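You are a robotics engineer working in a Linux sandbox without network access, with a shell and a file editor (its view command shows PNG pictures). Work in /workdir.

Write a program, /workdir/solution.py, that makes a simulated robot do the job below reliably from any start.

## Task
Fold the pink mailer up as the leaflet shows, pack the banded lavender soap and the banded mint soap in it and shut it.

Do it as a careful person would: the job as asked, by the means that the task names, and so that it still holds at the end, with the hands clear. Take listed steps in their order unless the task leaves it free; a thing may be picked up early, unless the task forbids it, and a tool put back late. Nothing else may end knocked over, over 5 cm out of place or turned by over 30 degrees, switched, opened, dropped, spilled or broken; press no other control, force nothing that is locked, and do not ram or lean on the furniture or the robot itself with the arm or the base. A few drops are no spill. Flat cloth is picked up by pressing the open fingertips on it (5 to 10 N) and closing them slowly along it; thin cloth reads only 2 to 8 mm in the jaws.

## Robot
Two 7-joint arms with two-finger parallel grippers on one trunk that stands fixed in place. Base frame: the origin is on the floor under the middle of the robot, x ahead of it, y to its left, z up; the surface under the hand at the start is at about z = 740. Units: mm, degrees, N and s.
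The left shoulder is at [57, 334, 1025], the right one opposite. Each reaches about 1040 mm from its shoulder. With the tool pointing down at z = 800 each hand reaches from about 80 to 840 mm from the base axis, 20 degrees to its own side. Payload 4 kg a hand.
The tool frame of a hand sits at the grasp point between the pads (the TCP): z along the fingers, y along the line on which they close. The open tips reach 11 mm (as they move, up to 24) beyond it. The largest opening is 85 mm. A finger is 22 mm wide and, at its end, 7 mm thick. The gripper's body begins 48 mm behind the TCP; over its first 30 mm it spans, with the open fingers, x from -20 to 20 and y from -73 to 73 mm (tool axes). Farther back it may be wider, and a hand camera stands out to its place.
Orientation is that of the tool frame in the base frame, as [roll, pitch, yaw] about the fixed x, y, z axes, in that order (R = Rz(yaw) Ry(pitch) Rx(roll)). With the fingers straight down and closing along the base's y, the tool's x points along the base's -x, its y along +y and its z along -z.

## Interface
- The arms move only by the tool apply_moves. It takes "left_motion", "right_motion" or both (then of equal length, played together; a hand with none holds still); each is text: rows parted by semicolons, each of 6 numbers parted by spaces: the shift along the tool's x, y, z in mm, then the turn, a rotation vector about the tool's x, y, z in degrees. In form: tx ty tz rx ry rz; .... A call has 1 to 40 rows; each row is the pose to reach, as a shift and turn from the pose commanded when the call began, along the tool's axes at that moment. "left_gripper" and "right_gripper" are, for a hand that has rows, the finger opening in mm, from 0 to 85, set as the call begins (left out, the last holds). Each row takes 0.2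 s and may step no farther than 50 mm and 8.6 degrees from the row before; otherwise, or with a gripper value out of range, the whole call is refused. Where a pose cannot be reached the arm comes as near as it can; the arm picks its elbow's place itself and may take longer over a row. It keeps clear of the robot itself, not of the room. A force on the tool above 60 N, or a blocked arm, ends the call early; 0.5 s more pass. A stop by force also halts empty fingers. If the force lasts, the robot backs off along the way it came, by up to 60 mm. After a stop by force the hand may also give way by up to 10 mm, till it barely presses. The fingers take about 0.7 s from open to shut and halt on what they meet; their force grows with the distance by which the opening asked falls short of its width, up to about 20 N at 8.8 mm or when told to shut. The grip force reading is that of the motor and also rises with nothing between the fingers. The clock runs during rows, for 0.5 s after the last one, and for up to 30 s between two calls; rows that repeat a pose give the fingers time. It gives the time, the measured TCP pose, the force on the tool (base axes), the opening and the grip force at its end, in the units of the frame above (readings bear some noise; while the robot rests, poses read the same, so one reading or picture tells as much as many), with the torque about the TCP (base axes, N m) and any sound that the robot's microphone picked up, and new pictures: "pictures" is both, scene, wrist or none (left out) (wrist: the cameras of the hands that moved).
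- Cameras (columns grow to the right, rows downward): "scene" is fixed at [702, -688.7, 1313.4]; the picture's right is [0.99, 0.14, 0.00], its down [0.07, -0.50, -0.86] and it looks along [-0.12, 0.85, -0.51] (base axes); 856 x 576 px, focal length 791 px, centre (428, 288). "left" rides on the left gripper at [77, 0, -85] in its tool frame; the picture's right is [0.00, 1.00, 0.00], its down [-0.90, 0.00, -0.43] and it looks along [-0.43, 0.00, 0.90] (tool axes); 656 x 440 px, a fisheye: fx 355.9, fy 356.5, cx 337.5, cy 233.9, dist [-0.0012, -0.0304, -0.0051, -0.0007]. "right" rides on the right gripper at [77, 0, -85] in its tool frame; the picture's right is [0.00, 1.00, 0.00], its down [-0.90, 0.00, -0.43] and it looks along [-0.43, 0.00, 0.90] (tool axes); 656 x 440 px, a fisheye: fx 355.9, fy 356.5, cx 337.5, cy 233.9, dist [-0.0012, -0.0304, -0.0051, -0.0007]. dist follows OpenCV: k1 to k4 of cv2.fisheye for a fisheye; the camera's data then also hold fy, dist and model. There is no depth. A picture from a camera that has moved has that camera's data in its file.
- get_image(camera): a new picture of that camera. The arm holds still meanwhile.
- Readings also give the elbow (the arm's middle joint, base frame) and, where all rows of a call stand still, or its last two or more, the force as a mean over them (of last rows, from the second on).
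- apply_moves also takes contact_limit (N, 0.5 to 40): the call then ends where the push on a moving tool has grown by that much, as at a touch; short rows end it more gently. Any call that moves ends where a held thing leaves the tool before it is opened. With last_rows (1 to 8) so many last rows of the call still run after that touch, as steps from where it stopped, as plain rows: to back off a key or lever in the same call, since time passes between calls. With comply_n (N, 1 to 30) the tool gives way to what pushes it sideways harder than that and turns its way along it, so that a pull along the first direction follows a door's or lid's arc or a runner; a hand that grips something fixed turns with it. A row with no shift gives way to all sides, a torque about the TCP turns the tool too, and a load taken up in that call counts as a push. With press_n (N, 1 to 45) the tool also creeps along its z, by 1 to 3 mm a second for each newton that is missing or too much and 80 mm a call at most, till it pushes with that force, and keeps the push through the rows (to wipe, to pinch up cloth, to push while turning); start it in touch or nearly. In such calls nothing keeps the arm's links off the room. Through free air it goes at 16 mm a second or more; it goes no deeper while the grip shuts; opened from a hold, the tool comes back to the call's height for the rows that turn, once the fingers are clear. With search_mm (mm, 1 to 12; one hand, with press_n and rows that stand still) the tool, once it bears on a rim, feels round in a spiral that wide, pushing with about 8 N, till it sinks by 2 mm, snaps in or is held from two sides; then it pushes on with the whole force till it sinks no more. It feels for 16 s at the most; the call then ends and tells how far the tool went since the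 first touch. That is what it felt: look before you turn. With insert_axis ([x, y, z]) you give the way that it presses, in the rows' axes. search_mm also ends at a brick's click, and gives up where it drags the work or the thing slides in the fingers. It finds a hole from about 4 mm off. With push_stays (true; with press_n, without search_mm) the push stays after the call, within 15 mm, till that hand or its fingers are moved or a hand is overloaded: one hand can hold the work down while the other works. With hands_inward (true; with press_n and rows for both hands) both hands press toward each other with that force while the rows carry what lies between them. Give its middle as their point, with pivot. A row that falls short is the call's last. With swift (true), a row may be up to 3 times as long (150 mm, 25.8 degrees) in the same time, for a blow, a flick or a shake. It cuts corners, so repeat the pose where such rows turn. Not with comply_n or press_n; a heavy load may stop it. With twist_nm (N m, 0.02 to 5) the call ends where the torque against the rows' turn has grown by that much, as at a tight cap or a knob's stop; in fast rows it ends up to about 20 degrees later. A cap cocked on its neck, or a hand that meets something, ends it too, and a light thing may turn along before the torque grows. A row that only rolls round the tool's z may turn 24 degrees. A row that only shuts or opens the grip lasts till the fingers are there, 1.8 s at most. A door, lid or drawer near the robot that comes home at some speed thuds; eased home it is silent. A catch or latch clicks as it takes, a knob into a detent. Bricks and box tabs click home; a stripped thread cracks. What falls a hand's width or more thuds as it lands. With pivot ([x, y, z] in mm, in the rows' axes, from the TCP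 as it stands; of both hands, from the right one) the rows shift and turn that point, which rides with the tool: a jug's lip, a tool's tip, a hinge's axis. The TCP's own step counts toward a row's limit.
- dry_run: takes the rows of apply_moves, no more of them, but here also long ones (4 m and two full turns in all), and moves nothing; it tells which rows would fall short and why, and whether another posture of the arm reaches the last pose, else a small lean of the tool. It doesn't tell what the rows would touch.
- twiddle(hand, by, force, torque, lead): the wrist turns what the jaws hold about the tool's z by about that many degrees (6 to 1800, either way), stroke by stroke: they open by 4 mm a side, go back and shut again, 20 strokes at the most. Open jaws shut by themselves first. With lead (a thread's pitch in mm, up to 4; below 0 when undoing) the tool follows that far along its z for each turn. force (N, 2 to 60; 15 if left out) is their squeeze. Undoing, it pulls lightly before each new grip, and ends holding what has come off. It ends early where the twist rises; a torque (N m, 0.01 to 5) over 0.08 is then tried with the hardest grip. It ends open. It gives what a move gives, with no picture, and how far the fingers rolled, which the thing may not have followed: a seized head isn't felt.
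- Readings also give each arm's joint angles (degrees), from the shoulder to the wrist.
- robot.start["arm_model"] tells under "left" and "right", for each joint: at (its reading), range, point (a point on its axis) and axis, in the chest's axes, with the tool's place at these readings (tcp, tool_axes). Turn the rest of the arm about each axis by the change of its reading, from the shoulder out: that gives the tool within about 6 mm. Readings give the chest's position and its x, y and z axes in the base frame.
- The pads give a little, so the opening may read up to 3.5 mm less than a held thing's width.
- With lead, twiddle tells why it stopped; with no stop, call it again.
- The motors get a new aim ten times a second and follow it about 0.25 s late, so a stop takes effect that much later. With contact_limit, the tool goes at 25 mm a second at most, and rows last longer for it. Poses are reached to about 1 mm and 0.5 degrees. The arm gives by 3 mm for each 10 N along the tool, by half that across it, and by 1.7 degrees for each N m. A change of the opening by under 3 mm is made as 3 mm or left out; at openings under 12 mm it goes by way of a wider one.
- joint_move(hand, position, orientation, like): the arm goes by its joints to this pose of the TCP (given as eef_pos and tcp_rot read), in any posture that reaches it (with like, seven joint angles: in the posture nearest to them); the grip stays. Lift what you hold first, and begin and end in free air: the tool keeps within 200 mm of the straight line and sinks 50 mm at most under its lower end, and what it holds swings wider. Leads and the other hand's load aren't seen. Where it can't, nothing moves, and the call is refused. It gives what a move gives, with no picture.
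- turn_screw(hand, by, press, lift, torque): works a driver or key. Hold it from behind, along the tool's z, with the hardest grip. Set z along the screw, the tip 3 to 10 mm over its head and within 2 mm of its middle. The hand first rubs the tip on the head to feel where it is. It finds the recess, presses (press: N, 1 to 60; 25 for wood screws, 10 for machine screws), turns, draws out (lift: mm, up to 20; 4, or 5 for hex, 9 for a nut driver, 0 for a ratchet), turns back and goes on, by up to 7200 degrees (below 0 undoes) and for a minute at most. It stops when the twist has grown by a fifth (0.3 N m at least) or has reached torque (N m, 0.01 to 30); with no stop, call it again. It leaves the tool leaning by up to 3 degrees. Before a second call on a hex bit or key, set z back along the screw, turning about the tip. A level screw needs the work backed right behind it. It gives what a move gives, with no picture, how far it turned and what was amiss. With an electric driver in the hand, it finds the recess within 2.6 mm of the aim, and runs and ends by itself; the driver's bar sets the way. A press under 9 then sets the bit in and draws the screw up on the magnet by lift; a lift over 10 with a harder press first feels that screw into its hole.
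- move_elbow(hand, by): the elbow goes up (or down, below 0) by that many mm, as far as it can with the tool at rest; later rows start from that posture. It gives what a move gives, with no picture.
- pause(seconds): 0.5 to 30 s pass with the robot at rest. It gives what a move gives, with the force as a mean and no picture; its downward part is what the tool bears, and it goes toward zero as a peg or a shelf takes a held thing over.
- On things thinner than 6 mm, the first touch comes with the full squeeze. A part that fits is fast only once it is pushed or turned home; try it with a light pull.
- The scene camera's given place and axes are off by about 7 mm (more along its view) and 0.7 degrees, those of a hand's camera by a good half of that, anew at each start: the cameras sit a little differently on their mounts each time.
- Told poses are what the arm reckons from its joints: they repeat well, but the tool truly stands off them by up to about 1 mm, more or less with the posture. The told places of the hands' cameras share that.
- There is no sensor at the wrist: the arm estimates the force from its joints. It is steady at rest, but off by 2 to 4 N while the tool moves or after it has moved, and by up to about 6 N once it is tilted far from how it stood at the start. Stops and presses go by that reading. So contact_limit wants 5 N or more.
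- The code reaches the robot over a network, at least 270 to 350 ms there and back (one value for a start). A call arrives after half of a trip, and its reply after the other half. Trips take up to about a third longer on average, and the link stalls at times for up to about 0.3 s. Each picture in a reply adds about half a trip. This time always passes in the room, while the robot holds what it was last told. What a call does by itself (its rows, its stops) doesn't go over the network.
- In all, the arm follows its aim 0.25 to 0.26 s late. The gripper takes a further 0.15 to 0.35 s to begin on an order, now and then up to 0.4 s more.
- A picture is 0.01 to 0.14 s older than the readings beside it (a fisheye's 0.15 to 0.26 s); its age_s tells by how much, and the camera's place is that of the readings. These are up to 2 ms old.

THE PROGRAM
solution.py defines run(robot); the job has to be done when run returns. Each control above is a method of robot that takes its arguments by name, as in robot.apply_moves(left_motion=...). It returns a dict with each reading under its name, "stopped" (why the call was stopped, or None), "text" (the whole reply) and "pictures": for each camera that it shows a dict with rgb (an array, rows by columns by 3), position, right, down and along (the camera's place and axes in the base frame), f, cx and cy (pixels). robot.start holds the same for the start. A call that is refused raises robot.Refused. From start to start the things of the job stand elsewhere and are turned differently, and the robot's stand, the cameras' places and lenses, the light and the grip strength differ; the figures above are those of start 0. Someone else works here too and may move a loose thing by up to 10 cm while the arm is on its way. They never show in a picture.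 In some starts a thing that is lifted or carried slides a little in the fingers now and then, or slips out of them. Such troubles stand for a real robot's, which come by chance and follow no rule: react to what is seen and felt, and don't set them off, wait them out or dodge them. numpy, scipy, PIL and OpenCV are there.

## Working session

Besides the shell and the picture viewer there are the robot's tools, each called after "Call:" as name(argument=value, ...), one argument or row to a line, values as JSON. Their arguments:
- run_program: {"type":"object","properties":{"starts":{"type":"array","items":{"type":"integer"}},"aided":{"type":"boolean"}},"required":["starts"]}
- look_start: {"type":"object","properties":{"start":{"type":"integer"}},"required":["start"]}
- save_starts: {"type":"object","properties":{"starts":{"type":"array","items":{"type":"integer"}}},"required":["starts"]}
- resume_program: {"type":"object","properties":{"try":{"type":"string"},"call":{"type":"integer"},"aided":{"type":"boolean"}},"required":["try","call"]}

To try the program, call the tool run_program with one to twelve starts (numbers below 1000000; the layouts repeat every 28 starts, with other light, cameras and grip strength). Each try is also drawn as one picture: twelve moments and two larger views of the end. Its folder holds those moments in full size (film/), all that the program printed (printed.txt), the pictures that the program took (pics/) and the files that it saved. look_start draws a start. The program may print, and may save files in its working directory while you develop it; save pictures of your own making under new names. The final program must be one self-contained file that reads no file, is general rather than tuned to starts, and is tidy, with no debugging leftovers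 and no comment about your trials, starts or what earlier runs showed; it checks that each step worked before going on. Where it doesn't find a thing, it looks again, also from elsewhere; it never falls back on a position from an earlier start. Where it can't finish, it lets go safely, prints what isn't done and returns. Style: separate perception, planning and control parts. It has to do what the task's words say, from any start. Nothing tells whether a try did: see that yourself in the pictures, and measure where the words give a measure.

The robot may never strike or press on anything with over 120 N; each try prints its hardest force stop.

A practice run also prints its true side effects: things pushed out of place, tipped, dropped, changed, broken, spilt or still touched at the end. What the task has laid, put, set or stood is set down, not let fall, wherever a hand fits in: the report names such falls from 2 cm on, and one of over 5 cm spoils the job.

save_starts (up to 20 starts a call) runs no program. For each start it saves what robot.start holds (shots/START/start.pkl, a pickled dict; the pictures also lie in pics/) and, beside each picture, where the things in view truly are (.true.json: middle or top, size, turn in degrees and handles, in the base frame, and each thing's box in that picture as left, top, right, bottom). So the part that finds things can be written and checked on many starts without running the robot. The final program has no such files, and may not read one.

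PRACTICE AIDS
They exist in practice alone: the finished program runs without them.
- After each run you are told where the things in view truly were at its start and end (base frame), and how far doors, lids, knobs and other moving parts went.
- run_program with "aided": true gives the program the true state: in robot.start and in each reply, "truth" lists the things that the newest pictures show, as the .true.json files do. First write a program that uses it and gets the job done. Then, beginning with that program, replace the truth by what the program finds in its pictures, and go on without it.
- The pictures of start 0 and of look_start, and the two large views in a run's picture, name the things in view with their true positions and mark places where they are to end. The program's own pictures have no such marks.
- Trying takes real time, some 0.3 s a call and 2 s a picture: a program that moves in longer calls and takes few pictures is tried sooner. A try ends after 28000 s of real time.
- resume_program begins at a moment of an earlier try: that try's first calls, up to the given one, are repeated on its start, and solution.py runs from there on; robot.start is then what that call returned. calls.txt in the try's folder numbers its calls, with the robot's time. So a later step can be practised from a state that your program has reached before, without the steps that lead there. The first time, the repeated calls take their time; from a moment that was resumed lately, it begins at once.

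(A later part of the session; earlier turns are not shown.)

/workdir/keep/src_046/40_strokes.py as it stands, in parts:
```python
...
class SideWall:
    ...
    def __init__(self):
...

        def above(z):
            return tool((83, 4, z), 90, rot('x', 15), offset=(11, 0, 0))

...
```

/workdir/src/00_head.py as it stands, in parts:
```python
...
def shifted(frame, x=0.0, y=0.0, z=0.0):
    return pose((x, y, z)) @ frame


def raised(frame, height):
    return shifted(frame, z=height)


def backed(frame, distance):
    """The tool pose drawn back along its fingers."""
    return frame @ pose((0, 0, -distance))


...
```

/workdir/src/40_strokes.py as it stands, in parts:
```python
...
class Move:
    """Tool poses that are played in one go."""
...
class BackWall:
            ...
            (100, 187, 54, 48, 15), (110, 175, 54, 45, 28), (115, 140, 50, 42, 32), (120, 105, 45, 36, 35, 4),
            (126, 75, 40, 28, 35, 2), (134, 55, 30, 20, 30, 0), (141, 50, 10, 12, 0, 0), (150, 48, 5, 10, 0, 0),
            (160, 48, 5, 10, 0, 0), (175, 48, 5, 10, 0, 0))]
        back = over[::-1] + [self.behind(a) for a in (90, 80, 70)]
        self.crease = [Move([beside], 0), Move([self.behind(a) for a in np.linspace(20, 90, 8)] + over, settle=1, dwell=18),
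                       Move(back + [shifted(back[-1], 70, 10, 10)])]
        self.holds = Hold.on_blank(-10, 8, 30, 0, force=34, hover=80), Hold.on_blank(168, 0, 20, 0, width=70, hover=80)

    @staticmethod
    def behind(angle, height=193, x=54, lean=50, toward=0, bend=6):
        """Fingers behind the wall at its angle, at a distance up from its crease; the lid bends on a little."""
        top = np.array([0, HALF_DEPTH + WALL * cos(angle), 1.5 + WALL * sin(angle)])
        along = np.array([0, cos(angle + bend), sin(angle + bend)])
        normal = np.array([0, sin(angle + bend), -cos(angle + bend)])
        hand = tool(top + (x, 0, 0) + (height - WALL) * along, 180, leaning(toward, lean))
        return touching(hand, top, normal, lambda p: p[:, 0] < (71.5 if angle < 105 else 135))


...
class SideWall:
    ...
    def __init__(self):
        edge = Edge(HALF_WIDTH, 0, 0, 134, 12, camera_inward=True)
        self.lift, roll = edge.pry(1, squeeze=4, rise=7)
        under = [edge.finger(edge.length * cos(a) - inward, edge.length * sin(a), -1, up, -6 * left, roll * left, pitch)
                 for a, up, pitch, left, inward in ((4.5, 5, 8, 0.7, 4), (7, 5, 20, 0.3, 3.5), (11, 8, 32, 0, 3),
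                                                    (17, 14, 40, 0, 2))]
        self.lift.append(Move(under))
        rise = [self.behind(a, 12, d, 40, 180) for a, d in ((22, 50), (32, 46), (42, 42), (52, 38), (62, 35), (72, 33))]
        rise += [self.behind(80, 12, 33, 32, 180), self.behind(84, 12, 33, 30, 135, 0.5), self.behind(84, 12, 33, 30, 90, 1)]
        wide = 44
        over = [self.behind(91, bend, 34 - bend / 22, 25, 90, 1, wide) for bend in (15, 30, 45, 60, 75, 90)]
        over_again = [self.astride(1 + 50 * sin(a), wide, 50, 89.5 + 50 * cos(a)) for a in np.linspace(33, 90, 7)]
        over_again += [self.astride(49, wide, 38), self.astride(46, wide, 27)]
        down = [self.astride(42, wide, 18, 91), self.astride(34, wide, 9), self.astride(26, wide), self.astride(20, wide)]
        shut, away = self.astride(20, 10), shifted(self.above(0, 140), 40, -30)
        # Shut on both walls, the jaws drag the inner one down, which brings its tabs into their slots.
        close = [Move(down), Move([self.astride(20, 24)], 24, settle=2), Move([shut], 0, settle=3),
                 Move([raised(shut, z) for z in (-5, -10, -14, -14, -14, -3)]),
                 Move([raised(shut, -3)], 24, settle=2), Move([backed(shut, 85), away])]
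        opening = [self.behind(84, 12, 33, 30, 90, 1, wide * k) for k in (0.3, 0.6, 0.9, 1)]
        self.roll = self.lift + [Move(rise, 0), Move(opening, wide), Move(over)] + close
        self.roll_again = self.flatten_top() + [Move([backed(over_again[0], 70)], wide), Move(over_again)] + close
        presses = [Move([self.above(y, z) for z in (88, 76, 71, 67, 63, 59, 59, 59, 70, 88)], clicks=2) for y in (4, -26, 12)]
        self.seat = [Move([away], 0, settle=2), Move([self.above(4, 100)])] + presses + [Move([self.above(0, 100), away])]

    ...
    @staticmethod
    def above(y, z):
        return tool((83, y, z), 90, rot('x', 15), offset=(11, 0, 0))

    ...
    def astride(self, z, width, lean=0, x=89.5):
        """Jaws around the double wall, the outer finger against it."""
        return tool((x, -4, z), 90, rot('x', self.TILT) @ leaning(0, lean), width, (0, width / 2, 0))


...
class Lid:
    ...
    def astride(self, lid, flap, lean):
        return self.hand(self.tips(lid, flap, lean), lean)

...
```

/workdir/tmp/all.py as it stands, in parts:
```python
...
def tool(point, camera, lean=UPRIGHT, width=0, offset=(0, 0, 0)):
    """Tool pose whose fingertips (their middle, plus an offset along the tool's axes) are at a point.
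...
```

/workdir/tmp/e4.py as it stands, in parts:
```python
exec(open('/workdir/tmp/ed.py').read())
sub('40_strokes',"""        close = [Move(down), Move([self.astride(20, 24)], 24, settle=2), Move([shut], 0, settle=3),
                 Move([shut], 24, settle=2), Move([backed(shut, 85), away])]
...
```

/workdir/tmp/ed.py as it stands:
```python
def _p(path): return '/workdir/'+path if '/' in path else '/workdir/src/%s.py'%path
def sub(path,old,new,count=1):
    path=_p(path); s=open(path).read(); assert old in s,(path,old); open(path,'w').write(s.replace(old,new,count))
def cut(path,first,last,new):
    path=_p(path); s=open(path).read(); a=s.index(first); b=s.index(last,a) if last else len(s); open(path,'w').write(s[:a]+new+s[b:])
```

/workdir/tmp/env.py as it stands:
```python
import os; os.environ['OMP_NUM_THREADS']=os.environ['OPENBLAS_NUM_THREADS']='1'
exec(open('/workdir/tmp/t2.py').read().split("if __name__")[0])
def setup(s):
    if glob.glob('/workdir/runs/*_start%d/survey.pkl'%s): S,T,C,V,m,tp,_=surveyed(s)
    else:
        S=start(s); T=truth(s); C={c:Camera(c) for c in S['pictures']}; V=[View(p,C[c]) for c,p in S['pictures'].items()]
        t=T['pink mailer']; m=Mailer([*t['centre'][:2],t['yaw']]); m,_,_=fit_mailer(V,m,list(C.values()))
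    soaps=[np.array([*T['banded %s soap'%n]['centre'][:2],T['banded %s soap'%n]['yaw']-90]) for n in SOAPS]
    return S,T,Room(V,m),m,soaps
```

Call:
resume_program(
  try="071_start332",
  call=298,
  aided=true,
)

```text
start 332: the program ran to its end; ended at 1108 s after 118 calls; force stops 0; side effects: mailer left roll is still touched; picture: runs/077_start332/film.png
truly, at the start (base frame, mm): pink mailer middle [674.0, 11.0, 741.0], turned 103.0 degrees; banded lavender soap middle [565.0, 241.0, 749.0], turned 38.0 degrees; pink mailer inside top [670.0, 10.0, 743.0], turned 103.0 degrees; banded mint soap middle [897.0, 29.0, 749.0], turned 16.0 degrees; pink mailer left lid wing middle [531.0, -126.0, 741.0], turned to 0.0 degrees (shut 90.0, open 0.0); pink mailer left back ear middle [617.0, -114.0, 741.0], turned to 0.0 degrees (shut 90.0, open 0.0); pink mailer right inner wall middle [630.0, 198.0, 741.0], turned to 0.0 degrees (shut 90.0, open 0.0); pink mailer right back ear middle [566.0, 98.0, 741.0], turned to 0.0 degrees (shut 90.0, open 0.0); pink mailer tuck flap middle [428.0, -47.0, 741.0], turned to -0.0 degrees (shut 90.0, open 0.0); pink mailer lid middle [507.0, -28.0, 741.0], turned to -0.0 degrees (shut 90.0, open 0.0); pink mailer right lid wing middle [484.0, 70.0, 741.0], turned to 0.0 degrees (shut 90.0, open 0.0); pink mailer right wall top middle [638.0, 164.0, 741.0], turned to 0.0 degrees (shut 90.0, open 0.0); pink mailer right outer wall middle [646.0, 129.0, 741.0], turned to -0.0 degrees (shut 90.0, open 0.0); pink mailer back wall middle [590.0, -9.0, 741.0], turned to -0.0 degrees (shut 90.0, open 0.0); pink mailer left wall top middle [710.0, -141.0, 741.0], turned to 0.0 degrees (shut 90.0,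 open 0.0); pink mailer left inner wall middle [719.0, -176.0, 741.0], turned to 0.0 degrees (shut 90.0, open 0.0)
truly, at the end (base frame, mm): pink mailer middle [482.0, -2.0, 742.0], turned -88.0 degrees; banded lavender soap middle [561.0, 257.0, 749.0], turned 20.0 degrees; pink mailer inside top [486.0, -2.0, 743.0], turned -88.0 degrees; banded mint soap middle [897.0, 29.0, 749.0], turned 16.0 degrees; pink mailer left wall top middle [479.0, 83.0, 806.0], turned to 92.6 degrees (shut 90.0, open 0.0); pink mailer left outer wall middle [479.0, 86.0, 774.0], turned to 90.0 degrees (shut 90.0, open 0.0); pink mailer left inner wall middle [479.0, 79.0, 774.0], turned to 86.8 degrees (shut 90.0, open 0.0); pink mailer left lid wing middle [531.0, 101.0, 859.0], turned to 8.5 degrees (shut 90.0, open 0.0); pink mailer front wall middle [428.0, -4.0, 774.0], turned to 89.9 degrees (shut 90.0, open 0.0); pink mailer lid middle [538.0, 1.0, 859.0], turned to -1.4 degrees (shut 90.0, open 0.0); pink mailer back wall middle [536.0, 0.0, 775.0], turned to 89.5 degrees (shut 90.0, open 0.0); pink mailer tuck flap middle [541.0, 1.0, 940.0], turned to 0.3 degrees (shut 90.0, open 0.0); pink mailer right wall top middle [485.0, -87.0, 807.0], turned to 93.4 degrees (shut 90.0, open 0.0); pink mailer right inner wall middle [485.0, -83.0, 775.0], turned to 86.0 degrees (shut 90.0, open 0.0); pink mailer right outer wall middle [485.0, -90.0, 775.0], turned to 89.6 degrees (shut 90.0, open 0.0); pink mailer right back ear middle [516.0, -86.0, 774.0], turned to 89.5 degrees (shut 90.0, open 0.0)
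truly, parts that move: pink mailer left lid wing turns from 90 (shut) to 0 (open) degrees: 0 at the start, 0 to 9.9 on the way, 8.5 at the end; pink mailer left back ear turns from 90 (shut) to 0 (open) degrees: 0 at the start, 0 to 94.9 on the way, 89.5 at the end; pink mailer right inner wall turns from 90 (shut) to 0 (open) degrees: 0 at the start, -0.1 to 108.9 on the way, 86 at the end; pink mailer right back ear turns from 90 (shut) to 0 (open) degrees: 0 at the start, 0 to 90 on the way, 89.5 at the end; pink mailer tuck flap turns from 90 (shut) to 0 (open) degrees: -0 at the start, -0 to 0.9 on the way, 0.3 at the end; pink mailer lid turns from 90 (shut) to 0 (open) degrees: -0 at the start, -1.4 to 2.9 on the way, -1.4 at the end; pink mailer right lid wing turns from 90 (shut) to 0 (open) degrees: 0 at the start, 0 to 0.1 on the way, 0.1 at the end; pink mailer right wall top turns from 90 (shut) to 0 (open) degrees: 0 at the start, 0 to 99.2 on the way, 93.4 at the end
 L301l e(-1.8 0.0 -0.2) F[3. 2. 1.] Fo[-1.  0.  4.]
deep BW80 LOW90 LWT60 LIW120 LFE90 LBE90 w9.2 give [ 0.2  0.4 10.5] F[-1. -4. 23.] Fo[-1.  1.  3.]
m10 BW80 LOW90 LWT60 LIW119 LFE90 LBE90 w9.2 give [ 0.3  0.  -0.6] F[4. 2. 0.] Fo[-1. -0.  4.]
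m11 BW80 LOW90 LWT56 LIW116 LFE90 LBE90 w24.5 give [ 0.6 -0.1 -0.5] F[4. 0. 1.] Fo[-1. -0.  4.]
m12 BW81 LOW51 LWT35 LIW69 LFE86 LBE86 w24.5 give [-0.3 -0.2 -0.1] F[ 2. -1. -0.] Fo[ 0. -1.  3.]
first BW81 LW6 LOW51 LWT35 LIW69 LFE86 LBE86 L325l LOW=47 e(-1.3 -0.2 -0.4) LWT56/35 LIW47/69
m10 BW87 LOW90 LWT70 LIW110 LFE90 LBE90 w9.2 give [-0.3 -0.6 -0.3] rtl-1(j5 x2) F[4. 1. 0.] Fo[-1. -1.  2.]
deep BW87 LOW90 LWT80 LIW100 LFE90 LBE90 w9.2 give [-0.1  0.4  9.9] heard:click, click F[ 1. -4. 23.] Fo[-3. -1.  1.]
m11 BW88 LOW90 LWT80 LIW100 LFE90 LBE90 w9.2 give [ 0.3  0.7 -0.7] F[5. 1. 1.] Fo[-2. -1.  2.]
m12 BW88 LOW90 LWT80 LIW100 LFE90 LBE90 w24.5 give [-0.2 -0.   0.2] F[ 3. -1. -1.] Fo[ 0. -1.  2.]
m13 BW88 LOW90 LWT80 LIW100 LFE90 LBE90 w24.5 give [-0.1 -0.7  0.4] F[ 2. -0.  1.] Fo[ 2. -1.  3.]
end BW88 LOW90 LWT80 LIW100 LFE90 LBE90 w85.1 give [-0.2 -0.2 -0. ] L352l LOW=88 e(-1.6 -0.4 0.3) LWT93/80 LIW88/100 LW-0/9 F[ 1.  1. -1.] Fo[ 1. -1.  1.]
seat BW88 LOW90 LWT93 LIW87 LFE90 LBE90 w85.1 give [ 0.1 -0.4  0.1] S353l L364l LOW=88 e(-0.9 0.6 0.3) LW-0/9 F[-0.  1. -1.] Fo[ 1. -1.  1.]
m9 BW88 ROW90 RWT71 RIW109 RFE90 RBE90 RW0 w9.5 give [ 1.8 -0.9  2.5] G368l H[-4  1 18]>[-3  0 24]/12x1 L378r e(0.6 0.2 -0.1) LW-0/8 STOP[384] stopped in row 10 (right hand): the held thing left the tool; the comm F[ 0. -1.  7.] Fo[ 1. -1. 26.]
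deep BW88 ROW90 RWT82 RIW99 RFE90 RBE90 RW0 w9.5 give [ 1.6  0.1 10.3] heard:click, click F[ 4. -2. 23.] Fo[ 1. -1. 25.]
m10 BW88 ROW90 RWT82 RIW99 RFE90 RBE90 RW0 w9.5 give [ 1.5 -0.5 -0.2] F[1. 3. 1.] Fo[-0. -1. 26.]
m11 BW88 ROW90 RWT82 RIW98 RFE90 RBE90 RW0 w23.6 give [-0.1 -0.9  0. ] F[-0.  1.  1.] Fo[-0. -1. 26.]
m12 BW89 ROW90 RWT82 RIW98 RFE90 RBE90 RW0 w23.6 give [ 0.1 -1.   0.2] F[ 0.  1. -1.] Fo[-1. -1. 26.]
right BW89 ROW90 RWT82 RIW98 RFE90 RBE90 RW0 w85.1 give [ 0. -0. -0.] L403r ROW=88 e(-0.7 0.4 -0.2) LW-0/8 RWT95/82 RIW90/98 F[ 1.  0. -0.] Fo[-0. -0. 25.]
seat BW90 ROW90 RWT93 RIW86 RFE90 RBE90 RW0 w85.1 give [-0.  -0.9  0.3] S404r L415r ROW=88 e(-0.3 0.5 -0.3) LW-0/8 F[-1.  0. -0.] Fo[ 1. -0. 25.]
FW90 BW90 L-1 TF0 LOW90 LWT93 LIW87 LFE90 LBE90 LW8 ROW90 RWT93 RIW86 RFE90 RBE90 RW0
calls 416 sim 1106 real 407 {'apply_moves': [79, 218], 'joint_move': [5, 41], 'pause': [1, 5]}
```

```bash
cd /workdir && cat > tmp/e5.py <<'EOF'
exec(open('/workdir/tmp/ed.py').read())
cut('40_strokes',"        shut, away = self.astride(20, 10)","        opening = [","""        shut, away = self.astride(20, 10), shifted(self.above(140), 40, -30)
        close = [Move(down), Move([self.astride(20, 24)], 24, settle=2), Move([shut], 0, settle=3)]
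        # Shut on both walls, the jaws drag the inner one down till its two tabs click into their slots.
        close += [Move([raised(shut, -z) for z in (5, 10, 14, depth, depth, depth, 10, 3)], clicks=2) for depth in (14, 19)]
        close += [Move([raised(shut, -3)], 24, settle=2), Move([backed(shut, 85), away])]
""")
cut('40_strokes',"        presses = [Move([self.above","    @staticmethod\n    def flatten_top","""        press = [self.above(z) for z in (88, 76, 71, 67, 63, 59, 59, 59, 70, 88)]
        self.seat = [Move([away], 0, settle=2), Move([self.above(100)]), Move(press), Move([self.above(100), away])]

""")
sub('40_strokes',"""    def above(y, z):
        return tool((83, y, z), 90""","""    def above(z):
        return tool((83, 0, z), 90""")
EOF
python tmp/e5.py && sed -n '/^class SideWall/,/^def hold_on_rim/p' src/40_strokes.py && python tmp/c2.py && (bash dev/all.sh > tmp/all.txt 2>&1 &) ; cat dev/all.sh
```

```text
class SideWall:
    """Raises the side flap, rolls its inner wall over between the jaws and presses its tabs home."""

    TILT = 24  # toward the front, which keeps the hand's camera off the upright lid

    def __init__(self):
        edge = Edge(HALF_WIDTH, 0, 0, 134, 12, camera_inward=True)
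        self.lift, roll = edge.pry(1, squeeze=4, rise=7)
        under = [edge.finger(edge.length * cos(a) - inward, edge.length * sin(a), -1, up, -6 * left, roll * left, pitch)
                 for a, up, pitch, left, inward in ((4.5, 5, 8, 0.7, 4), (7, 5, 20, 0.3, 3.5), (11, 8, 32, 0, 3),
                                                    (17, 14, 40, 0, 2))]
        self.lift.append(Move(under))
        rise = [self.behind(a, 12, d, 40, 180) for a, d in ((22, 50), (32, 46), (42, 42), (52, 38), (62, 35), (72, 33))]
        rise += [self.behind(80, 12, 33, 32, 180), self.behind(84, 12, 33, 30, 135, 0.5), self.behind(84, 12, 33, 30, 90, 1)]
        wide = 44
        over = [self.behind(91, bend, 34 - bend / 22, 25, 90, 1, wide) for bend in (15, 30, 45, 60, 75, 90)]
        over_again = [self.astride(1 + 50 * sin(a), wide, 50, 89.5 + 50 * cos(a)) for a in np.linspace(33, 90, 7)]
        over_again += [self.astride(49, wide, 38), self.astride(46, wide, 27)]
        down = [self.astride(42, wide, 18, 91), self.astride(34, wide, 9), self.astride(26, wide), self.astride(20, wide)]
        shut, away = self.astride(20, 10), shifted(self.above(140), 40, -30)
        close = [Move(down), Move([self.astride(20, 24)], 24, settle=2), Move([shut], 0, settle=3)]
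        # Shut on both walls, the jaws drag the inner one down till its two tabs click into their slots.
        close += [Move([raised(shut, -z) for z in (5, 10, 14, depth, depth, depth, 10, 3)], clicks=2) for depth in (14, 19)]
        close += [Move([raised(shut, -3)], 24, settle=2), Move([backed(shut, 85), away])]
        opening = [self.behind(84, 12, 33, 30, 90, 1, wide * k) for k in (0.3, 0.6, 0.9, 1)]
        self.roll = self.lift + [Move(rise, 0), Move(opening, wide), Move(over)] + close
        self.roll_again = self.flatten_top() + [Move([backed(over_again[0], 70)], wide), Move(over_again)] + close
        press = [self.above(z) for z in (88, 76, 71, 67, 63, 59, 59, 59, 70, 88)]
        self.seat = [Move([away], 0, settle=2), Move([self.above(100)]), Move(press), Move([self.above(100), away])]

    @staticmethod
    def flatten_top():
        """Sets a wall that has sprung open upright, and rolls the fingertips' end over its top to crease that."""
        def inner_edge(x, z, lean=45):
            return tool((x, -8, z), 0, leaning(0, lean), offset=(-11, 0, 0))

        rise = [inner_edge(HALF_WIDTH + 56 * cos(a) + 1.5, 56 * sin(a) + 1) for a in np.linspace(33, 90, 7)]
        over = [inner_edge(89 - past * cos(lean) - depth * sin(lean), RIM + past * sin(lean) - depth * cos(lean), lean)
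                for past, lean, depth in ((0, 45, 0), (8, 45, -1), (15, 45, 0), (15, 35, 1), (15, 22, 3), (15, 10, 7), (15, -4, 12))]
        return [Move([backed(rise[0], 70)], 0), Move(rise + over, settle=2, dwell=4),
                Move([raised(over[-1], z) for z in (15, 32, 70)])]

    @staticmethod
    def above(z):
        return tool((83, 0, z), 90, rot('x', 15), offset=(11, 0, 0))

    def behind(self, angle, bend, distance, lean, camera, tilted=0, width=0):
        """The inner finger on the inner wall, at a distance from the wall top, which is bent over by so much."""
        def ray(degrees):
            return np.array([cos(degrees), 0, sin(degrees)])

        top = np.array([HALF_WIDTH, 0, 1.5]) + 65.2 * ray(angle) + 6.9 * ray(angle + bend / 2)
        along, outline = ray(angle + bend), finger_outline(width)
        hand = tool(top + distance * along - (0, 4 * tilted, 0), camera, rot('x', self.TILT * tilted) @ leaning(0, lean), width,
                    (0, -width / 2 - 3.75 if width else 0, 0))
        return touching(hand, top, ray(angle + bend - 90), lambda p: (p - top) @ along < 63,
                        outline=outline[outline[:, 1] < 0] if width else outline)

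    def astride(self, z, width, lean=0, x=89.5):
        """Jaws around the double wall, the outer finger against it."""
        return tool((x, -4, z), 90, rot('x', self.TILT) @ leaning(0, lean), width, (0, width / 2, 0))


def hold_on_rim():
2 back wall Sright {('body', 'tuck flap'): (0, 1)}
3 back wall Sright {('body', 'tuck flap'): (-41, 1), ('body', 'lid'): (-30, 1), ('CAM', 'tuck flap'): (-23, 1), ('plug', 'tuck flap'): (-25, 1), ('back', 'right wing'): (-20, 1), ('wrist', 'tuck flap'): (-45, 2), ('wrist2', 'tuck flap'): (-27, 1), ('back', 'lid'): (-10, 2), ('CAM', 'lid'): (-11, 2)}
10 left outer wall Sleft {('CAM', 'tuck flap'): (1, 2)}
12 right outer wall Sright {('CAM', 'tuck flap'): (2, 2)}
16 lid Sright {('body', 'tuck flap'): (-2, 6)}
16 lid Sright {('body', 'tuck flap'): (-2, 6)}
cd /workdir; A="${@:-$(seq 0 27)}"; echo $A | tr ' ' '\n' | xargs -P 2 -n 1 python dev/dry.py 2>&1 | sort -k2 -n | cut -c1-600
```

```bash
cd /workdir && sleep 420; cat tmp/all.txt | cut -c1-420
```

```text
(no output)
```

```bash
cd /workdir && while pgrep -f dev/dry.py >/dev/null; do sleep 5; done; cat tmp/all.txt | cut -c1-420
```

```text
== 0 [562.  -2. -56.] sim 966 cpu 19 jm [35, 245]: l [562 -3 -53]>[520 -30 -100] l [515 -30 -106]>[520 -30 -90] pickm l t35 pickm l t8 ok
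== 1 [ 580. -163.  -43.] sim 1021 cpu 33 jm [31, 219]: r [578 -158 -41]>[460 -60 -90] l [460 -59 -87]>[520 -120 -80] rtl-0(r11 x2) rtl-2(r10 sw20) pickm r t50 pickm r t8 ok
== 2 [403. -71. -89.] sim 1103 cpu 31 jm [39, 276]: r [398 -67 -86]>[380 -0 -70] pickl l t0 r [378  4 -70]>[480  0 -90] l [479 -2 -89]>[520 -0 -90] pickm r t8 ok
== 3 [563.  -6. -39.] sim 1100 cpu 46 jm [28, 192]: pickl l t0 rtl-2(r9 sw20) l [573 -11 -38]>[480  90 -100] l [483  90 -104]>[480 90 -90] l [479 89 -93]>[580 -90 -70] !176l:mg=2 !178l:mg=3 l [580 -90 -70]>[520 -0 -80] rtl1(sw20) pickm l t29 l [520 -0 -80]>[540 -30 -80] ok
== 4 [551. -48. -70.] sim 1071 cpu 32 jm [36, 269]: l [554 -49 -65]>[440 -30 -60] l [440 -28 -65]>[520 -90 -80] pickm r t29 ok
== 5 [555. -54. -60.] sim 972 cpu 21 jm [33, 225]: l [551 -52 -60]>[500 -90 -90] !80r:j6=6 !81r:j6=6 l [500 -88 -91]>[540 -90 -80] pickm r t29 ok
== 6 [576. -27. -58.] sim 1041 cpu 21 jm [35, 259]: l [578 -18 -62]>[480  0 -90] l [481  4 -94]>[520 -0 -90] pickm r t35 s78 pickm r t8 ok
== 7 [594. -66. -63.] sim 1022 cpu 24 jm [32, 239]: pickl l t0 l [594 -62 -67]>[480  0 -90] l [479  2 -90]>[520 -0 -90] pickm r t29 ok
== 8 [434. -78. -86.] sim 982 cpu 18 jm [32, 233]: pickl l t0 l [427 -85 -87]>[520 30 -90] sc8 pickm r t8 ok
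== 9 [ 356. -109.  -92.] sim 1176 cpu 30 jm [43, 310]: Pl [356 -108 -92]>[380 -90 -40] Pl [360 -115 -66]>[380 -90 -40] Pl [368 -106 -53]>[380 -90 -40] l [373 -96 -53]>[350 -73 -71] pickl l t0 r [349 -76 -68]>[500 180 -100] rtr3(r10 x2) !316r:j4=2 !316r:mg=2 rtr-2(j2 r7) !317r:j6=6 pickl r t29 sc7 pickm r t29 ok
== 10 [517.   7. -70.] sim 1085 cpu 41 jm [35, 297]: l [517  6 -72]>[460 30 -90] l [460 30 -94]>[500 -30 -80] rtl-0(j11 r10 sw26) l [500 -30 -80]>[520 -60 -80] rtl-1(r10 sw26) pickm r t29 ok
== 11 [507. -96. -48.] sim 1096 cpu 28 jm [32, 255]: r [509 -90 -46]>[520 -120 -100] l [519 -117 -99]>[520 -120 -70] rtl-4(j8 sw25 x2) l [520 -120 -70]>[540 -150 -80] pickm r t20 s78 pickm r t8 ok
== 12 [ 617. -166.  -61.] sim 1016 cpu 21 jm [37, 266]: l [618 -160 -62]>[500 -150 -90] l [497 -152 -92]>[520 -150 -80] pickm r t50 s78 pickm r t8 ok
== 13 [579.  47. -24.] sim 1039 cpu 23 jm [29, 201]: pickl l t0 l [583 44 -20]>[480  90 -100] l [485  91 -103]>[540 30 -90] pickm r t50 sc0 pickm r t8 ok
== 14 [573.  11. -28.] sim 1066 cpu 29 jm [27, 194]: pickl l t0 l [568 12 -29]>[440 90 -60] r [438 96 -60]>[540 -0 -80] rtl3( x2) rtl-1(r11 sw20) pickm l t50 pickm l t8 ok
== 15 [567.   9. -48.] sim 1118 cpu 51 jm [40, 282]: r [568  6 -43]>[500  0 -120] l [501  3 -123]>[520  0 -100] l [520  0 -99]>[640 -60 -60] rtl-0(r12 sw25 x2) rtl3(r12 sw23) l [640 -60 -60]>[520 30 -80] pickm l t35 s78 rtl2(r11 sw25) pickm l t8 sc12 l [520 30 -80]>[540 -30 -80] !414l:room=-1 ok
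== 16 [ 621. -134.  -40.] sim 1135 cpu 40 jm [34, 252]: l [625 -128 -37]>[520 -90 -100] l [520 -90 -107]>[520 -90 -90] l [520 -88 -88]>[520 -120 -70] rtl2(j8 x2) l [520 -120 -70]>[540 -120 -80] pickm r t35 s78 pickm r t8 ok
== 17 [593. -38. -40.] sim 1094 cpu 35 jm [35, 268]: pickl l t0 rtl2(r10 sw26) l [595 -37 -42]>[480 -0 -90] l [474 -3 -86]>[520 -30 -80] pickm r t29 ok
== 18 [564.  -1. -49.] sim 1079 cpu 45 jm [31, 242]: r [567  1 -44]>[460  0 -60] l [465 -1 -52]>[500 -30 -80] rtl0(j8 x2) l [501 -31 -77]>[560 -60 -80] pickm r t29 sc9 ok
== 19 [ 456. -588.  -44.] sim 1082 cpu 48 jm [34, 269]: pickl r t0 Pr [455 -587 -44]>[413 -404 -77] r [411 -461 -64]>[380 -360 -90] !114r:j6=6 !115r:j6=6 r [383 -364 -81]>[520 -300 -90] pickl r t8 pickm r t29 ok
== 20 [365. -92. -62.] sim 1103 cpu 30 jm [45, 298]: pickl l t0 rtl-2(r9 sw22) Pl [366 -92 -62]>[382 95 -49] rtl-11(t8 sw18 x2) r [380 42 -53]>[340 90 -80] r [340 88 -83]>[500 150 -100] rtr3(r10 x2) l [499 148 -104]>[500 180 -100] pickm r t8 ok
== 21 [560. 365.   9.] sim 1302 cpu 67 jm [47, 371]: pickl l t0 Pl [558 363  9]>[452 332 -50] Pl [507 356 -21]>[415 332 -77] Pl [469 345 -54]>[400 330 -90] !78r:j4=2 !78r:mg=2 !80r:j4=2 !80r:mg=2 r [440 333 -75]>[400 330 -90] r [400 329 -89]>[500 330 -90] rtr3(j10 x2) l [497 327 -85]>[460 330 -90] pickm l t35 pickm l t8 ok
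== 22 [385.  85. -85.] sim 1089 cpu 19 jm [48, 336]: rtr3(sw20) pickl l t0 rtl1(j10 r9 sw25) r [387 89 -92]>[520 180 -100] pickl l t0 s78 pickl r t8 rtr-8(sw11) pickm r t29 ok
== 23 [355. -14. -66.] sim 1205 cpu 41 jm [43, 296]: pickl l t0 Pl [356 -12 -66]>[365 169 -69] pickl l t0 rtl2(sw20 x2) Pl [361 110 -67]>[400 210 -70] Pl [387 178 -69]>[400 210 -70] r [395 203 -75]>[480 210 -100] rtr4(j7) l [479 213 -102]>[480 180 -100] rtl1(sw20) pickm r t8 ok
== 24 [674.  13. 103.] sim 1308 cpu 50 jm [40, 275]: Pr [674 11 103]>[625 -64 48] Pl [625 -21 75]>[579 -86 25] Pl [600 -85 50]>[552 -104  -6] Pr [562 -121  22]>[518 -102 -37] Pr [514 -127  -8]>[499 -104 -46] Pr [491 -121 -27]>[489 -106 -46] Pr [484 -116 -36]>[486 -100 -54] Pl [479 -108 -45]>[484 -92 -62] Pl [491 -94 -57]>[500 -60 -90] l [510 -73 -74]>[500 -60 -90] l [499 -63 -84]>[540 -60 -80] pickm r t50 sc2 rtr2(j1
== 25 [518. -47. -66.] sim 910 cpu 7 jm [24, 200]: l [522 -47 -59]>[540 -0 -80] pickm r t29 ok
== 26 [ 404. -387.  -91.] sim 1064 cpu 35 jm [28, 219]: pickl r t0 Pr [405 -385 -91]>[400 -270 -60] l [411 -303 -73]>[380 -360 -90] l [384 -360 -87]>[560 -270 -90] pickl r t8 pickm r t29 rtr3(sw21) ok
== 27 [ 604. -128.  -16.] sim 1160 cpu 32 jm [39, 270]: pickl l t0 Pl [606 -128 -13]>[520 -104 -71] r [570 -104 -42]>[500 -90 -90] pickl l t0 l [493 -89 -94]>[540 -90 -90] pickm r t50 pickm r t8 ok
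```

```bash
cd /workdir && ./mk && python -c "import ast;ast.parse(open('solution.py').read())" && cp -r src keep/src_078
```

```text
(no output)
```

Call:
run_program(
  starts=[345,362],
)

```text
start 345: the program ran to its end; ended at 1351 s after 505 calls; force stops 0; side effects: none; picture: runs/078_start345/film.png
truly, at the start (base frame, mm): pink mailer middle [356.0, -108.0, 741.0], turned -92.0 degrees; banded lavender soap middle [453.0, 244.0, 749.0], turned -52.0 degrees; pink mailer inside top [360.0, -108.0, 743.0], turned -92.0 degrees; banded mint soap middle [593.0, -259.0, 749.0], turned 95.0 degrees; short mould wall middle [490.0, -387.0, 761.0], turned 180.0 degrees; long mould wall middle [435.0, -443.0, 761.0], turned 180.0 degrees; pink mailer right lid wing middle [525.0, -214.0, 741.0], turned to 0.0 degrees (shut 90.0, open 0.0); pink mailer left lid wing middle [531.0, -13.0, 741.0], turned to 0.0 degrees (shut 90.0, open 0.0); long mould wall middle [435.0, -495.0, 761.0], turned 180.0 degrees; pink mailer right back ear middle [438.0, -220.0, 741.0], turned to 0.0 degrees (shut 90.0, open 0.0); pink mailer left back ear middle [445.0, -2.0, 741.0], turned to 0.0 degrees (shut 90.0, open 0.0); pink mailer left inner wall middle [362.0, 84.0, 741.0], turned to 0.0 degrees (shut 90.0, open 0.0); leaflet middle [761.0, 16.0, 873.0], turned -92.0 degrees; pink mailer left wall top middle [361.0, 48.0, 741.0], turned to 0.0 degrees (shut 90.0, open 0.0); pink mailer right inner wall middle [350.0, -300.0, 741.0], turned to 0.0 degrees (shut 90.0, open 0.0); short mould wall middle [315.0, -387.0, 761.0], turned 180.0 degrees
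truly, at the end (base frame, mm): pink mailer middle [532.0, -9.0, 741.0], turned -93.0 degrees; banded lavender soap middle [537.0, -45.0, 752.0], turned -4.0 degrees; pink mailer inside top [536.0, -9.0, 743.0], turned -93.0 degrees; banded mint soap middle [541.0, 26.0, 752.0], turned -4.0 degrees; long mould wall middle [435.0, -495.0, 761.0], turned 180.0 degrees; long mould wall middle [435.0, -443.0, 761.0], turned 180.0 degrees; short mould wall middle [315.0, -387.0, 761.0], turned 180.0 degrees; short mould wall middle [490.0, -387.0, 761.0], turned 180.0 degrees
truly, parts that move: pink mailer right lid wing turns from 90 (shut) to 0 (open) degrees: 0 at the start, -5.8 to 0.1 on the way, -1.3 at the end; pink mailer left lid wing turns from 90 (shut) to 0 (open) degrees: 0 at the start, -11.1 to 3.5 on the way, -1.1 at the end; pink mailer right back ear turns from 90 (shut) to 0 (open) degrees: 0 at the start, -73.5 to 148.2 on the way, 89.5 at the end; pink mailer left back ear turns from 90 (shut) to 0 (open) degrees: 0 at the start, -73.5 to 148.4 on the way, 90 at the end; pink mailer left inner wall turns from 90 (shut) to 0 (open) degrees: 0 at the start, 0 to 110.4 on the way, 89.8 at the end; pink mailer left wall top turns from 90 (shut) to 0 (open) degrees: 0 at the start, 0 to 98.9 on the way, 89.5 at the end; pink mailer right inner wall turns from 90 (shut) to 0 (open) degrees: 0 at the start, -0.1 to 108.3 on the way, 85.9 at the end; pink mailer right wall top turns from 90 (shut) to 0 (open) degrees: 0 at the start, -1 to 99.4 on the way, 93.5 at the end
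H[-4 -7 30]>[-2 -2 32]/16x2 L137l  S137l L147l BW=26 
[147 358s] back wall: G148r H[-4 -1 30]>[-2  0 30]/11x1 L156l  S156l L165l BW=99 
[165 416s] right back ear: STOP[166] stopped in row 3 (right hand): the held thing left the tool; the comma G167r L177l  slider [390.  -7. -81.]>[480.   0. -90.] L182l  G186l L195r  S195r rtr2(r9 x2) L207r RBE=83 
[207 555s] right front ear: S207r L217r RFE=83 
[217 590s] left back ear: G220r L230l  S230l rtl1(r7 x2) L241l LBE=81 
[241 666s] left front ear: S241l L251l LFE=81 
[251 704s] back wall: S251l L261l BW=91 
[261 734s] left outer wall: S261l STOP[267] stopped in row 10 (left hand): the held thing left the tool; the comma L281l LOW=87 
[281 784s] left outer wall: S281l heard:click, click L290l LOW=87 
[290 808s] right outer wall: G293l H[-2  2 16]>[-3  2 23]/12x1 L303r  S303r STOP[313] stopped in row 3 (right hand): the held thing left the tool; the comma heard:click, click L323r ROW=88 
[323 894s] right outer wall: S323r L332r ROW=87 
[332 919s] packing the lavender soap: STOP[333] stopped in row 2 (left hand): the held thing left the tool; the comman pick l l t8 s50 sc14 w50 STOP[348] stopped in row 18 (left hand): the force on the tool changed by as muc L355l 
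[355 975s] packing the mint soap: pick m r t8 s50 sc14 w50 STOP[368] stopped in row 18 (right hand): the force on the tool changed by as mu L375r 
[375 1025s] tuck flap: G375l L385r  slidel [489.  -5. -90.]>[520.  -0. -90.] L390r  G393r H[-4 -2 18]>[-3  0 23]/13x1 L403l  S403l L417l TF=0 
Trouble in folding the tuck flap: it stands at 0 degrees
STOP[418] stopped in row 2 (right hand): the held thing left the tool; the comma [420 1158s] tuck flap: L423l TF=0  G423r H[-3 -2 20]>[-2 -2 23]/12x1 L431l  S431l L445l TF=0 
Trouble in folding the tuck flap: it stands at 0 degrees
STOP[446] stopped in row 2 (right hand): the held thing left the tool; the comma [448 1220s] tuck flap: L451l TF=0  G451r H[-3 -2 20]>[-2 -1 23]/12x1 L459l  S459l L473l TF=0 
Trouble in folding the tuck flap: it stands at 0 degrees
[475 1280s] tuck flap: L478l TF=0  G478r H[-4 -2 18]>[-3 -2 24]/13x1 L486l  S486l L500l TF=0 
Trouble in folding the tuck flap: it stands at 0 degrees
[500 1336s] taking the hands away: STOP[501] stopped in row 2 (right hand): the held thing left the tool; the comma
Not done: folding the tuck flap, folding the right wing, folding the left wing, folding the lid
calls 505 sim 1351 real 1982 {'apply_moves': [353, 1010], 'joint_move': [42, 268], 'pause': [10, 70]}

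start 362: the program ran to its end; ended at 1419 s after 528 calls; force stops 0; side effects: none; picture: runs/078_start362/film.png
truly, at the start (base frame, mm): pink mailer middle [405.0, -385.0, 741.0], turned -91.0 degrees; banded lavender soap middle [553.0, -229.0, 749.0], turned 46.0 degrees; pink mailer inside top [409.0, -385.0, 743.0], turned -91.0 degrees; banded mint soap middle [695.0, -726.0, 749.0], turned 162.0 degrees; short mould wall middle [365.0, -837.0, 761.0], turned -180.0 degrees; pink mailer left inner wall middle [409.0, -193.0, 741.0], turned to 0.0 degrees (shut 90.0, open 0.0); pink mailer left wall top middle [408.0, -228.0, 741.0], turned to 0.0 degrees (shut 90.0, open 0.0); pink mailer right inner wall middle [400.0, -577.0, 741.0], turned to 0.0 degrees (shut 90.0, open 0.0); long mould wall middle [485.0, -893.0, 761.0], turned -180.0 degrees; pink mailer left outer wall middle [408.0, -264.0, 741.0], turned to -0.0 degrees (shut 90.0, open 0.0); long mould wall middle [485.0, -945.0, 761.0], turned -180.0 degrees; pink mailer left back ear middle [492.0, -278.0, 741.0], turned to 0.0 degrees (shut 90.0, open 0.0); pink mailer right wall top middle [401.0, -542.0, 741.0], turned to 0.0 degrees (shut 90.0, open 0.0); pink mailer right front ear middle [317.0, -492.0, 741.0], turned to -0.0 degrees (shut 90.0, open 0.0); short mould wall middle [540.0, -837.0, 761.0], turned -180.0 degrees; pink mailer left front ear middle [322.0, -274.0, 741.0], turned to -0.0 degrees (shut 90.0, open 0.0)
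truly, at the end (base frame, mm): pink mailer middle [569.0, -270.0, 741.0], turned -89.0 degrees; banded lavender soap middle [569.0, -236.0, 752.0], turned -1.0 degrees; pink mailer inside top [573.0, -270.0, 743.0], turned -89.0 degrees; banded mint soap middle [579.0, -307.0, 752.0], turned -177.0 degrees
truly, parts that move: pink mailer left inner wall turns from 90 (shut) to 0 (open) degrees: 0 at the start, 0 to 109.6 on the way, 92.1 at the end; pink mailer left wall top turns from 90 (shut) to 0 (open) degrees: 0 at the start, 0 to 99 on the way, 87.2 at the end; pink mailer right inner wall turns from 90 (shut) to 0 (open) degrees: 0 at the start, 0 to 109.4 on the way, 88.5 at the end; pink mailer left outer wall turns from 90 (shut) to 0 (open) degrees: -0 at the start, -0 to 90.4 on the way, 89.6 at the end; pink mailer left back ear turns from 90 (shut) to 0 (open) degrees: 0 at the start, -71.6 to 148.9 on the way, 89.5 at the end; pink mailer right wall top turns from 90 (shut) to 0 (open) degrees: 0 at the start, -1 to 99.3 on the way, 90.9 at the end; pink mailer right front ear turns from 90 (shut) to 0 (open) degrees: -0 at the start, -20.3 to 142.4 on the way, 89.5 at the end; pink mailer left front ear turns from 90 (shut) to 0 (open) degrees: -0 at the start, -20.3 to 139 on the way, 89.5 at the end
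. -291.  -69.]>[ 380. -360.  -90.] L104l  G107l H[-3  6 15]>[ 0  2 32]/32x3 L118r  S118r L129r BW=27 
[129 354s] back wall: G131r H[-2  1 27]>[-2  1 27]/12x0 L139l  S139l L149l BW=99 
[149 432s] right back ear: STOP[150] stopped in row 3 (right hand): the held thing left the tool; the comma G153l L162r  S162r L173r RBE=83 
[173 509s] right front ear: S173r L182r RFE=82 
[182 535s] left back ear: G185r L195l  S195l L207l LBE=83 
[207 613s] left front ear: G209r L218l  S218l L228l LFE=82 
[228 662s] back wall: S228l L237l BW=91 
[237 687s] left outer wall: S237l L256l LOW=0 
Trouble in folding the left outer wall: it stands at 0 degrees
[258 739s] left outer wall: L261l LOW=0  G261r L270l  S270l STOP[276] stopped in row 11 (left hand): the held thing left the tool; the comma L290l LOW=90 
[290 803s] left outer wall: S290l heard:click, click L299l LOW=90 
[299 826s] right outer wall: G302l L312r  slidel [ 389. -367.  -90.]>[ 560. -270.  -90.] L317r  G319l H[-3  3  9]>[-2  1 23]/24x3 L331r  S331r STOP[337] stopped in row 10 (right hand): the held thing left the tool; the comm L352r ROW=89 
[352 983s] right outer wall: STOP[353] stopped in row 2 (left hand): the held thing left the tool; the comman G355l H[-2  2 10]>[-2  1 27]/23x2 L364r  S364r heard:click, click L374r ROW=89 
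[374 1027s] packing the lavender soap: STOP[375] stopped in row 2 (left hand): the held thing left the tool; the comman pick l r t8 s50 sc14 w50 STOP[391] stopped in row 18 (right hand): the force on the tool changed by as mu L398r 
[398 1084s] packing the mint soap: pick m r t29 s50 sc14 w50 L416r 
[416 1132s] tuck flap: G416r H[-3  2 18]>[-2  1 23]/12x1 L426l  S426l L440l TF=0 
Trouble in folding the tuck flap: it stands at 0 degrees
[442 1211s] tuck flap: L445l TF=0  G445r H[-2  0 19]>[-2  1 23]/12x1 L453l  S453l L467l TF=0 
Trouble in folding the tuck flap: it stands at 0 degrees
[469 1276s] tuck flap: L472l TF=0  G472r H[-5  0 15]>[-1  0 24]/15x3 L482l  S482l L496l TF=0 
Trouble in folding the tuck flap: it stands at 0 degrees
STOP[497] stopped in row 2 (right hand): the held thing left the tool; the comma [499 1344s] tuck flap: L502l TF=0  G502r H[-4  2 19]>[-3  1 22]/12x1 L510l  S510l L524l TF=0 
Trouble in folding the tuck flap: it stands at 0 degrees
[524 1404s] taking the hands away:
Not done: folding the tuck flap, folding the right wing, folding the left wing, folding the lid
calls 528 sim 1419 real 1984 {'apply_moves': [384, 1123], 'joint_move': [32, 224], 'pause': [10, 70]}
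```

```bash
cd /workdir; ls runs/078_start345/pics | tail -42 | tr '\n' ' '; cat dev/mont.py; sed -n '400,420p' runs/078_start345/calls.txt | tr '\n' ';'
```

```text
442_scene.json 442_scene.png 455_left.json 455_left.png 456_scene.json 456_scene.png 461_left.json 461_left.png 462_scene.json 462_scene.png 469_left.json 469_left.png 470_scene.json 470_scene.png 483_left.json 483_left.png 484_scene.json 484_scene.png 489_left.json 489_left.png 490_scene.json 490_scene.png 497_left.json 497_left.png 498_scene.json 498_scene.png 511_left.json 511_left.png 512_scene.json 512_scene.png 516_left.json 516_left.png 517_scene.json 517_scene.png 524_left.json 524_left.png 525_scene.json 525_scene.png 538_left.json 538_left.png 539_scene.json 539_scene.png #!/usr/bin/env python3
"""mont.py run cols scale glob...  -> tmp/a.png"""
import sys,glob,cv2,numpy as np,os
run=sys.argv[1]; cols=int(sys.argv[2]); W=int(sys.argv[3])
d=sorted(glob.glob('/workdir/runs/%s*'%run))[-1] if run!='last' else max(glob.glob('/workdir/runs/*'),key=os.path.getmtime)
fs=[]
for g in sys.argv[4:]:
    if ':' in g:
        g,a,b=g.split(':'); fs+=sorted(glob.glob(d+'/'+g))[int(a) if a else None:int(b) if b else None]
    else: fs+=sorted(glob.glob(d+'/'+g))
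H=int(W*0.672); ims=[]
for f in fs:
    im=cv2.imread(f); h,w=im.shape[:2]; k=min(W/w,H/h); im=cv2.resize(im,(int(w*k),int(h*k)),interpolation=cv2.INTER_AREA if k<1 else cv2.INTER_CUBIC)
    im=cv2.copyMakeBorder(im,0,H-im.shape[0],0,W-im.shape[1],0)
    ims.append(cv2.putText(im,os.path.basename(f)[:-4],(4,16),0,0.55,(0,255,255),1))
ims+=[0*ims[0]]*(-len(ims)%cols)
cv2.imwrite('/workdir/tmp/a.png',np.vstack([np.hstack(ims[i:i+cols]) for i in range(0,len(ims),cols)]))
print(d,len(fs))
400 1104.6 s apply_moves;401 1106.2 s apply_moves;402 1106.5 s get_image;403 1106.9 s get_image;404 1109.0 s apply_moves;405 1120.3 s joint_move;406 1122.1 s apply_moves;407 1123.5 s apply_moves;408 1126.1 s apply_moves;409 1130.5 s apply_moves;410 1137.2 s pause;411 1139.8 s apply_moves;412 1141.8 s apply_moves;413 1143.2 s apply_moves;414 1151.1 s apply_moves;415 1152.9 s apply_moves;416 1153.2 s get_image;417 1153.6 s get_image;418 1155.3 s apply_moves;419 1156.3 s apply_moves;420 1158.2 s apply_moves;
```

View /workdir/runs/078_start345/film.png

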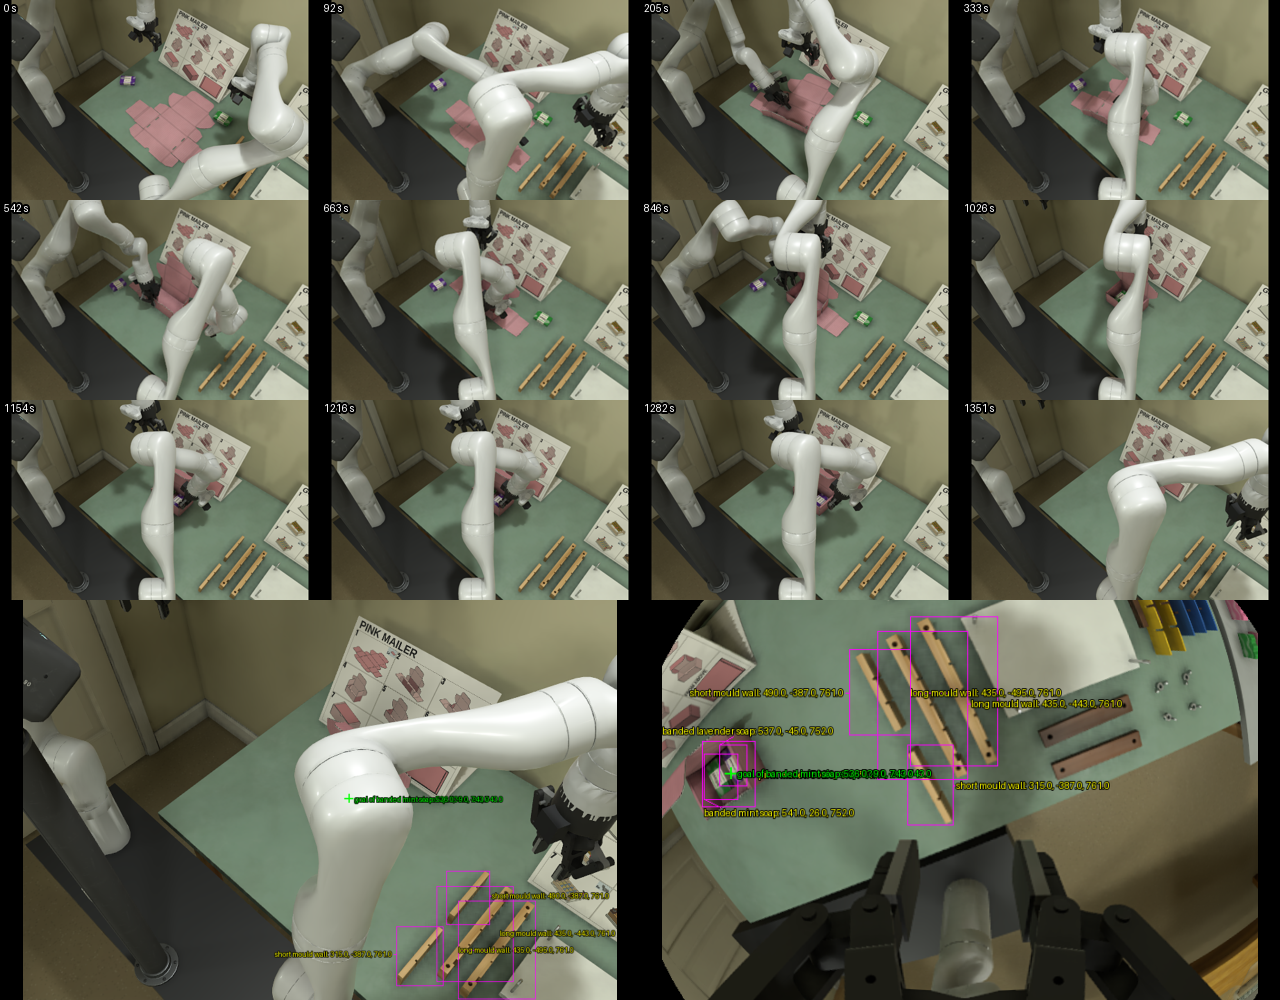

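```bash
cd /workdir && python dev/mont.py 078_start345 3 500 'pics/441_left.png' 'pics/455_left.png' 'pics/456_scene.png' && cp tmp/a.png tmp/b.png && python dev/mont.py 078_start362 3 500 'pics/*.png:-22:-19' && python -c "
import cv2,numpy as np
cv2.imwrite('tmp/a.png',np.vstack([cv2.imread('tmp/b.png'),cv2.imread('tmp/a.png')]))"; ls runs/078_start362/pics/*.png | tail -26 | xargs -n1 basename | tr '\n' ' '; grep -h "tuck flap" runs/067_start311/printed.txt runs/056_start282/printed.txt | cut -c1-400
```

```text
/workdir/runs/078_start345 3
/workdir/runs/078_start362 3
436_scene.png 439_right.png 453_right.png 454_scene.png 463_left.png 464_scene.png 477_left.png 478_scene.png 482_left.png 483_scene.png 490_left.png 491_scene.png 504_left.png 505_scene.png 509_left.png 510_scene.png 519_left.png 520_scene.png 533_left.png 534_scene.png 539_left.png 540_scene.png 547_left.png 548_scene.png 561_left.png 562_scene.png [332 877s] tuck flap: G332r H[-1 -3 17]>[-2 -2 24]/14x2 L341l e(0.6 -0.5 -0.2) LWT101/93 S341l L355l TF=58 e(0.4 -0.0 -0.2) LWT100/93
[350 977s] tuck flap: G350l L357r e(0.9 -0.2 0.3) LWT92/81 LIW88/98 RWT92/82 RIW88/97 S357r L371r TF=56 e(1.5 -0.3 0.0) LWT92/82 LIW88/98 RWT92/82 RIW88/97
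```

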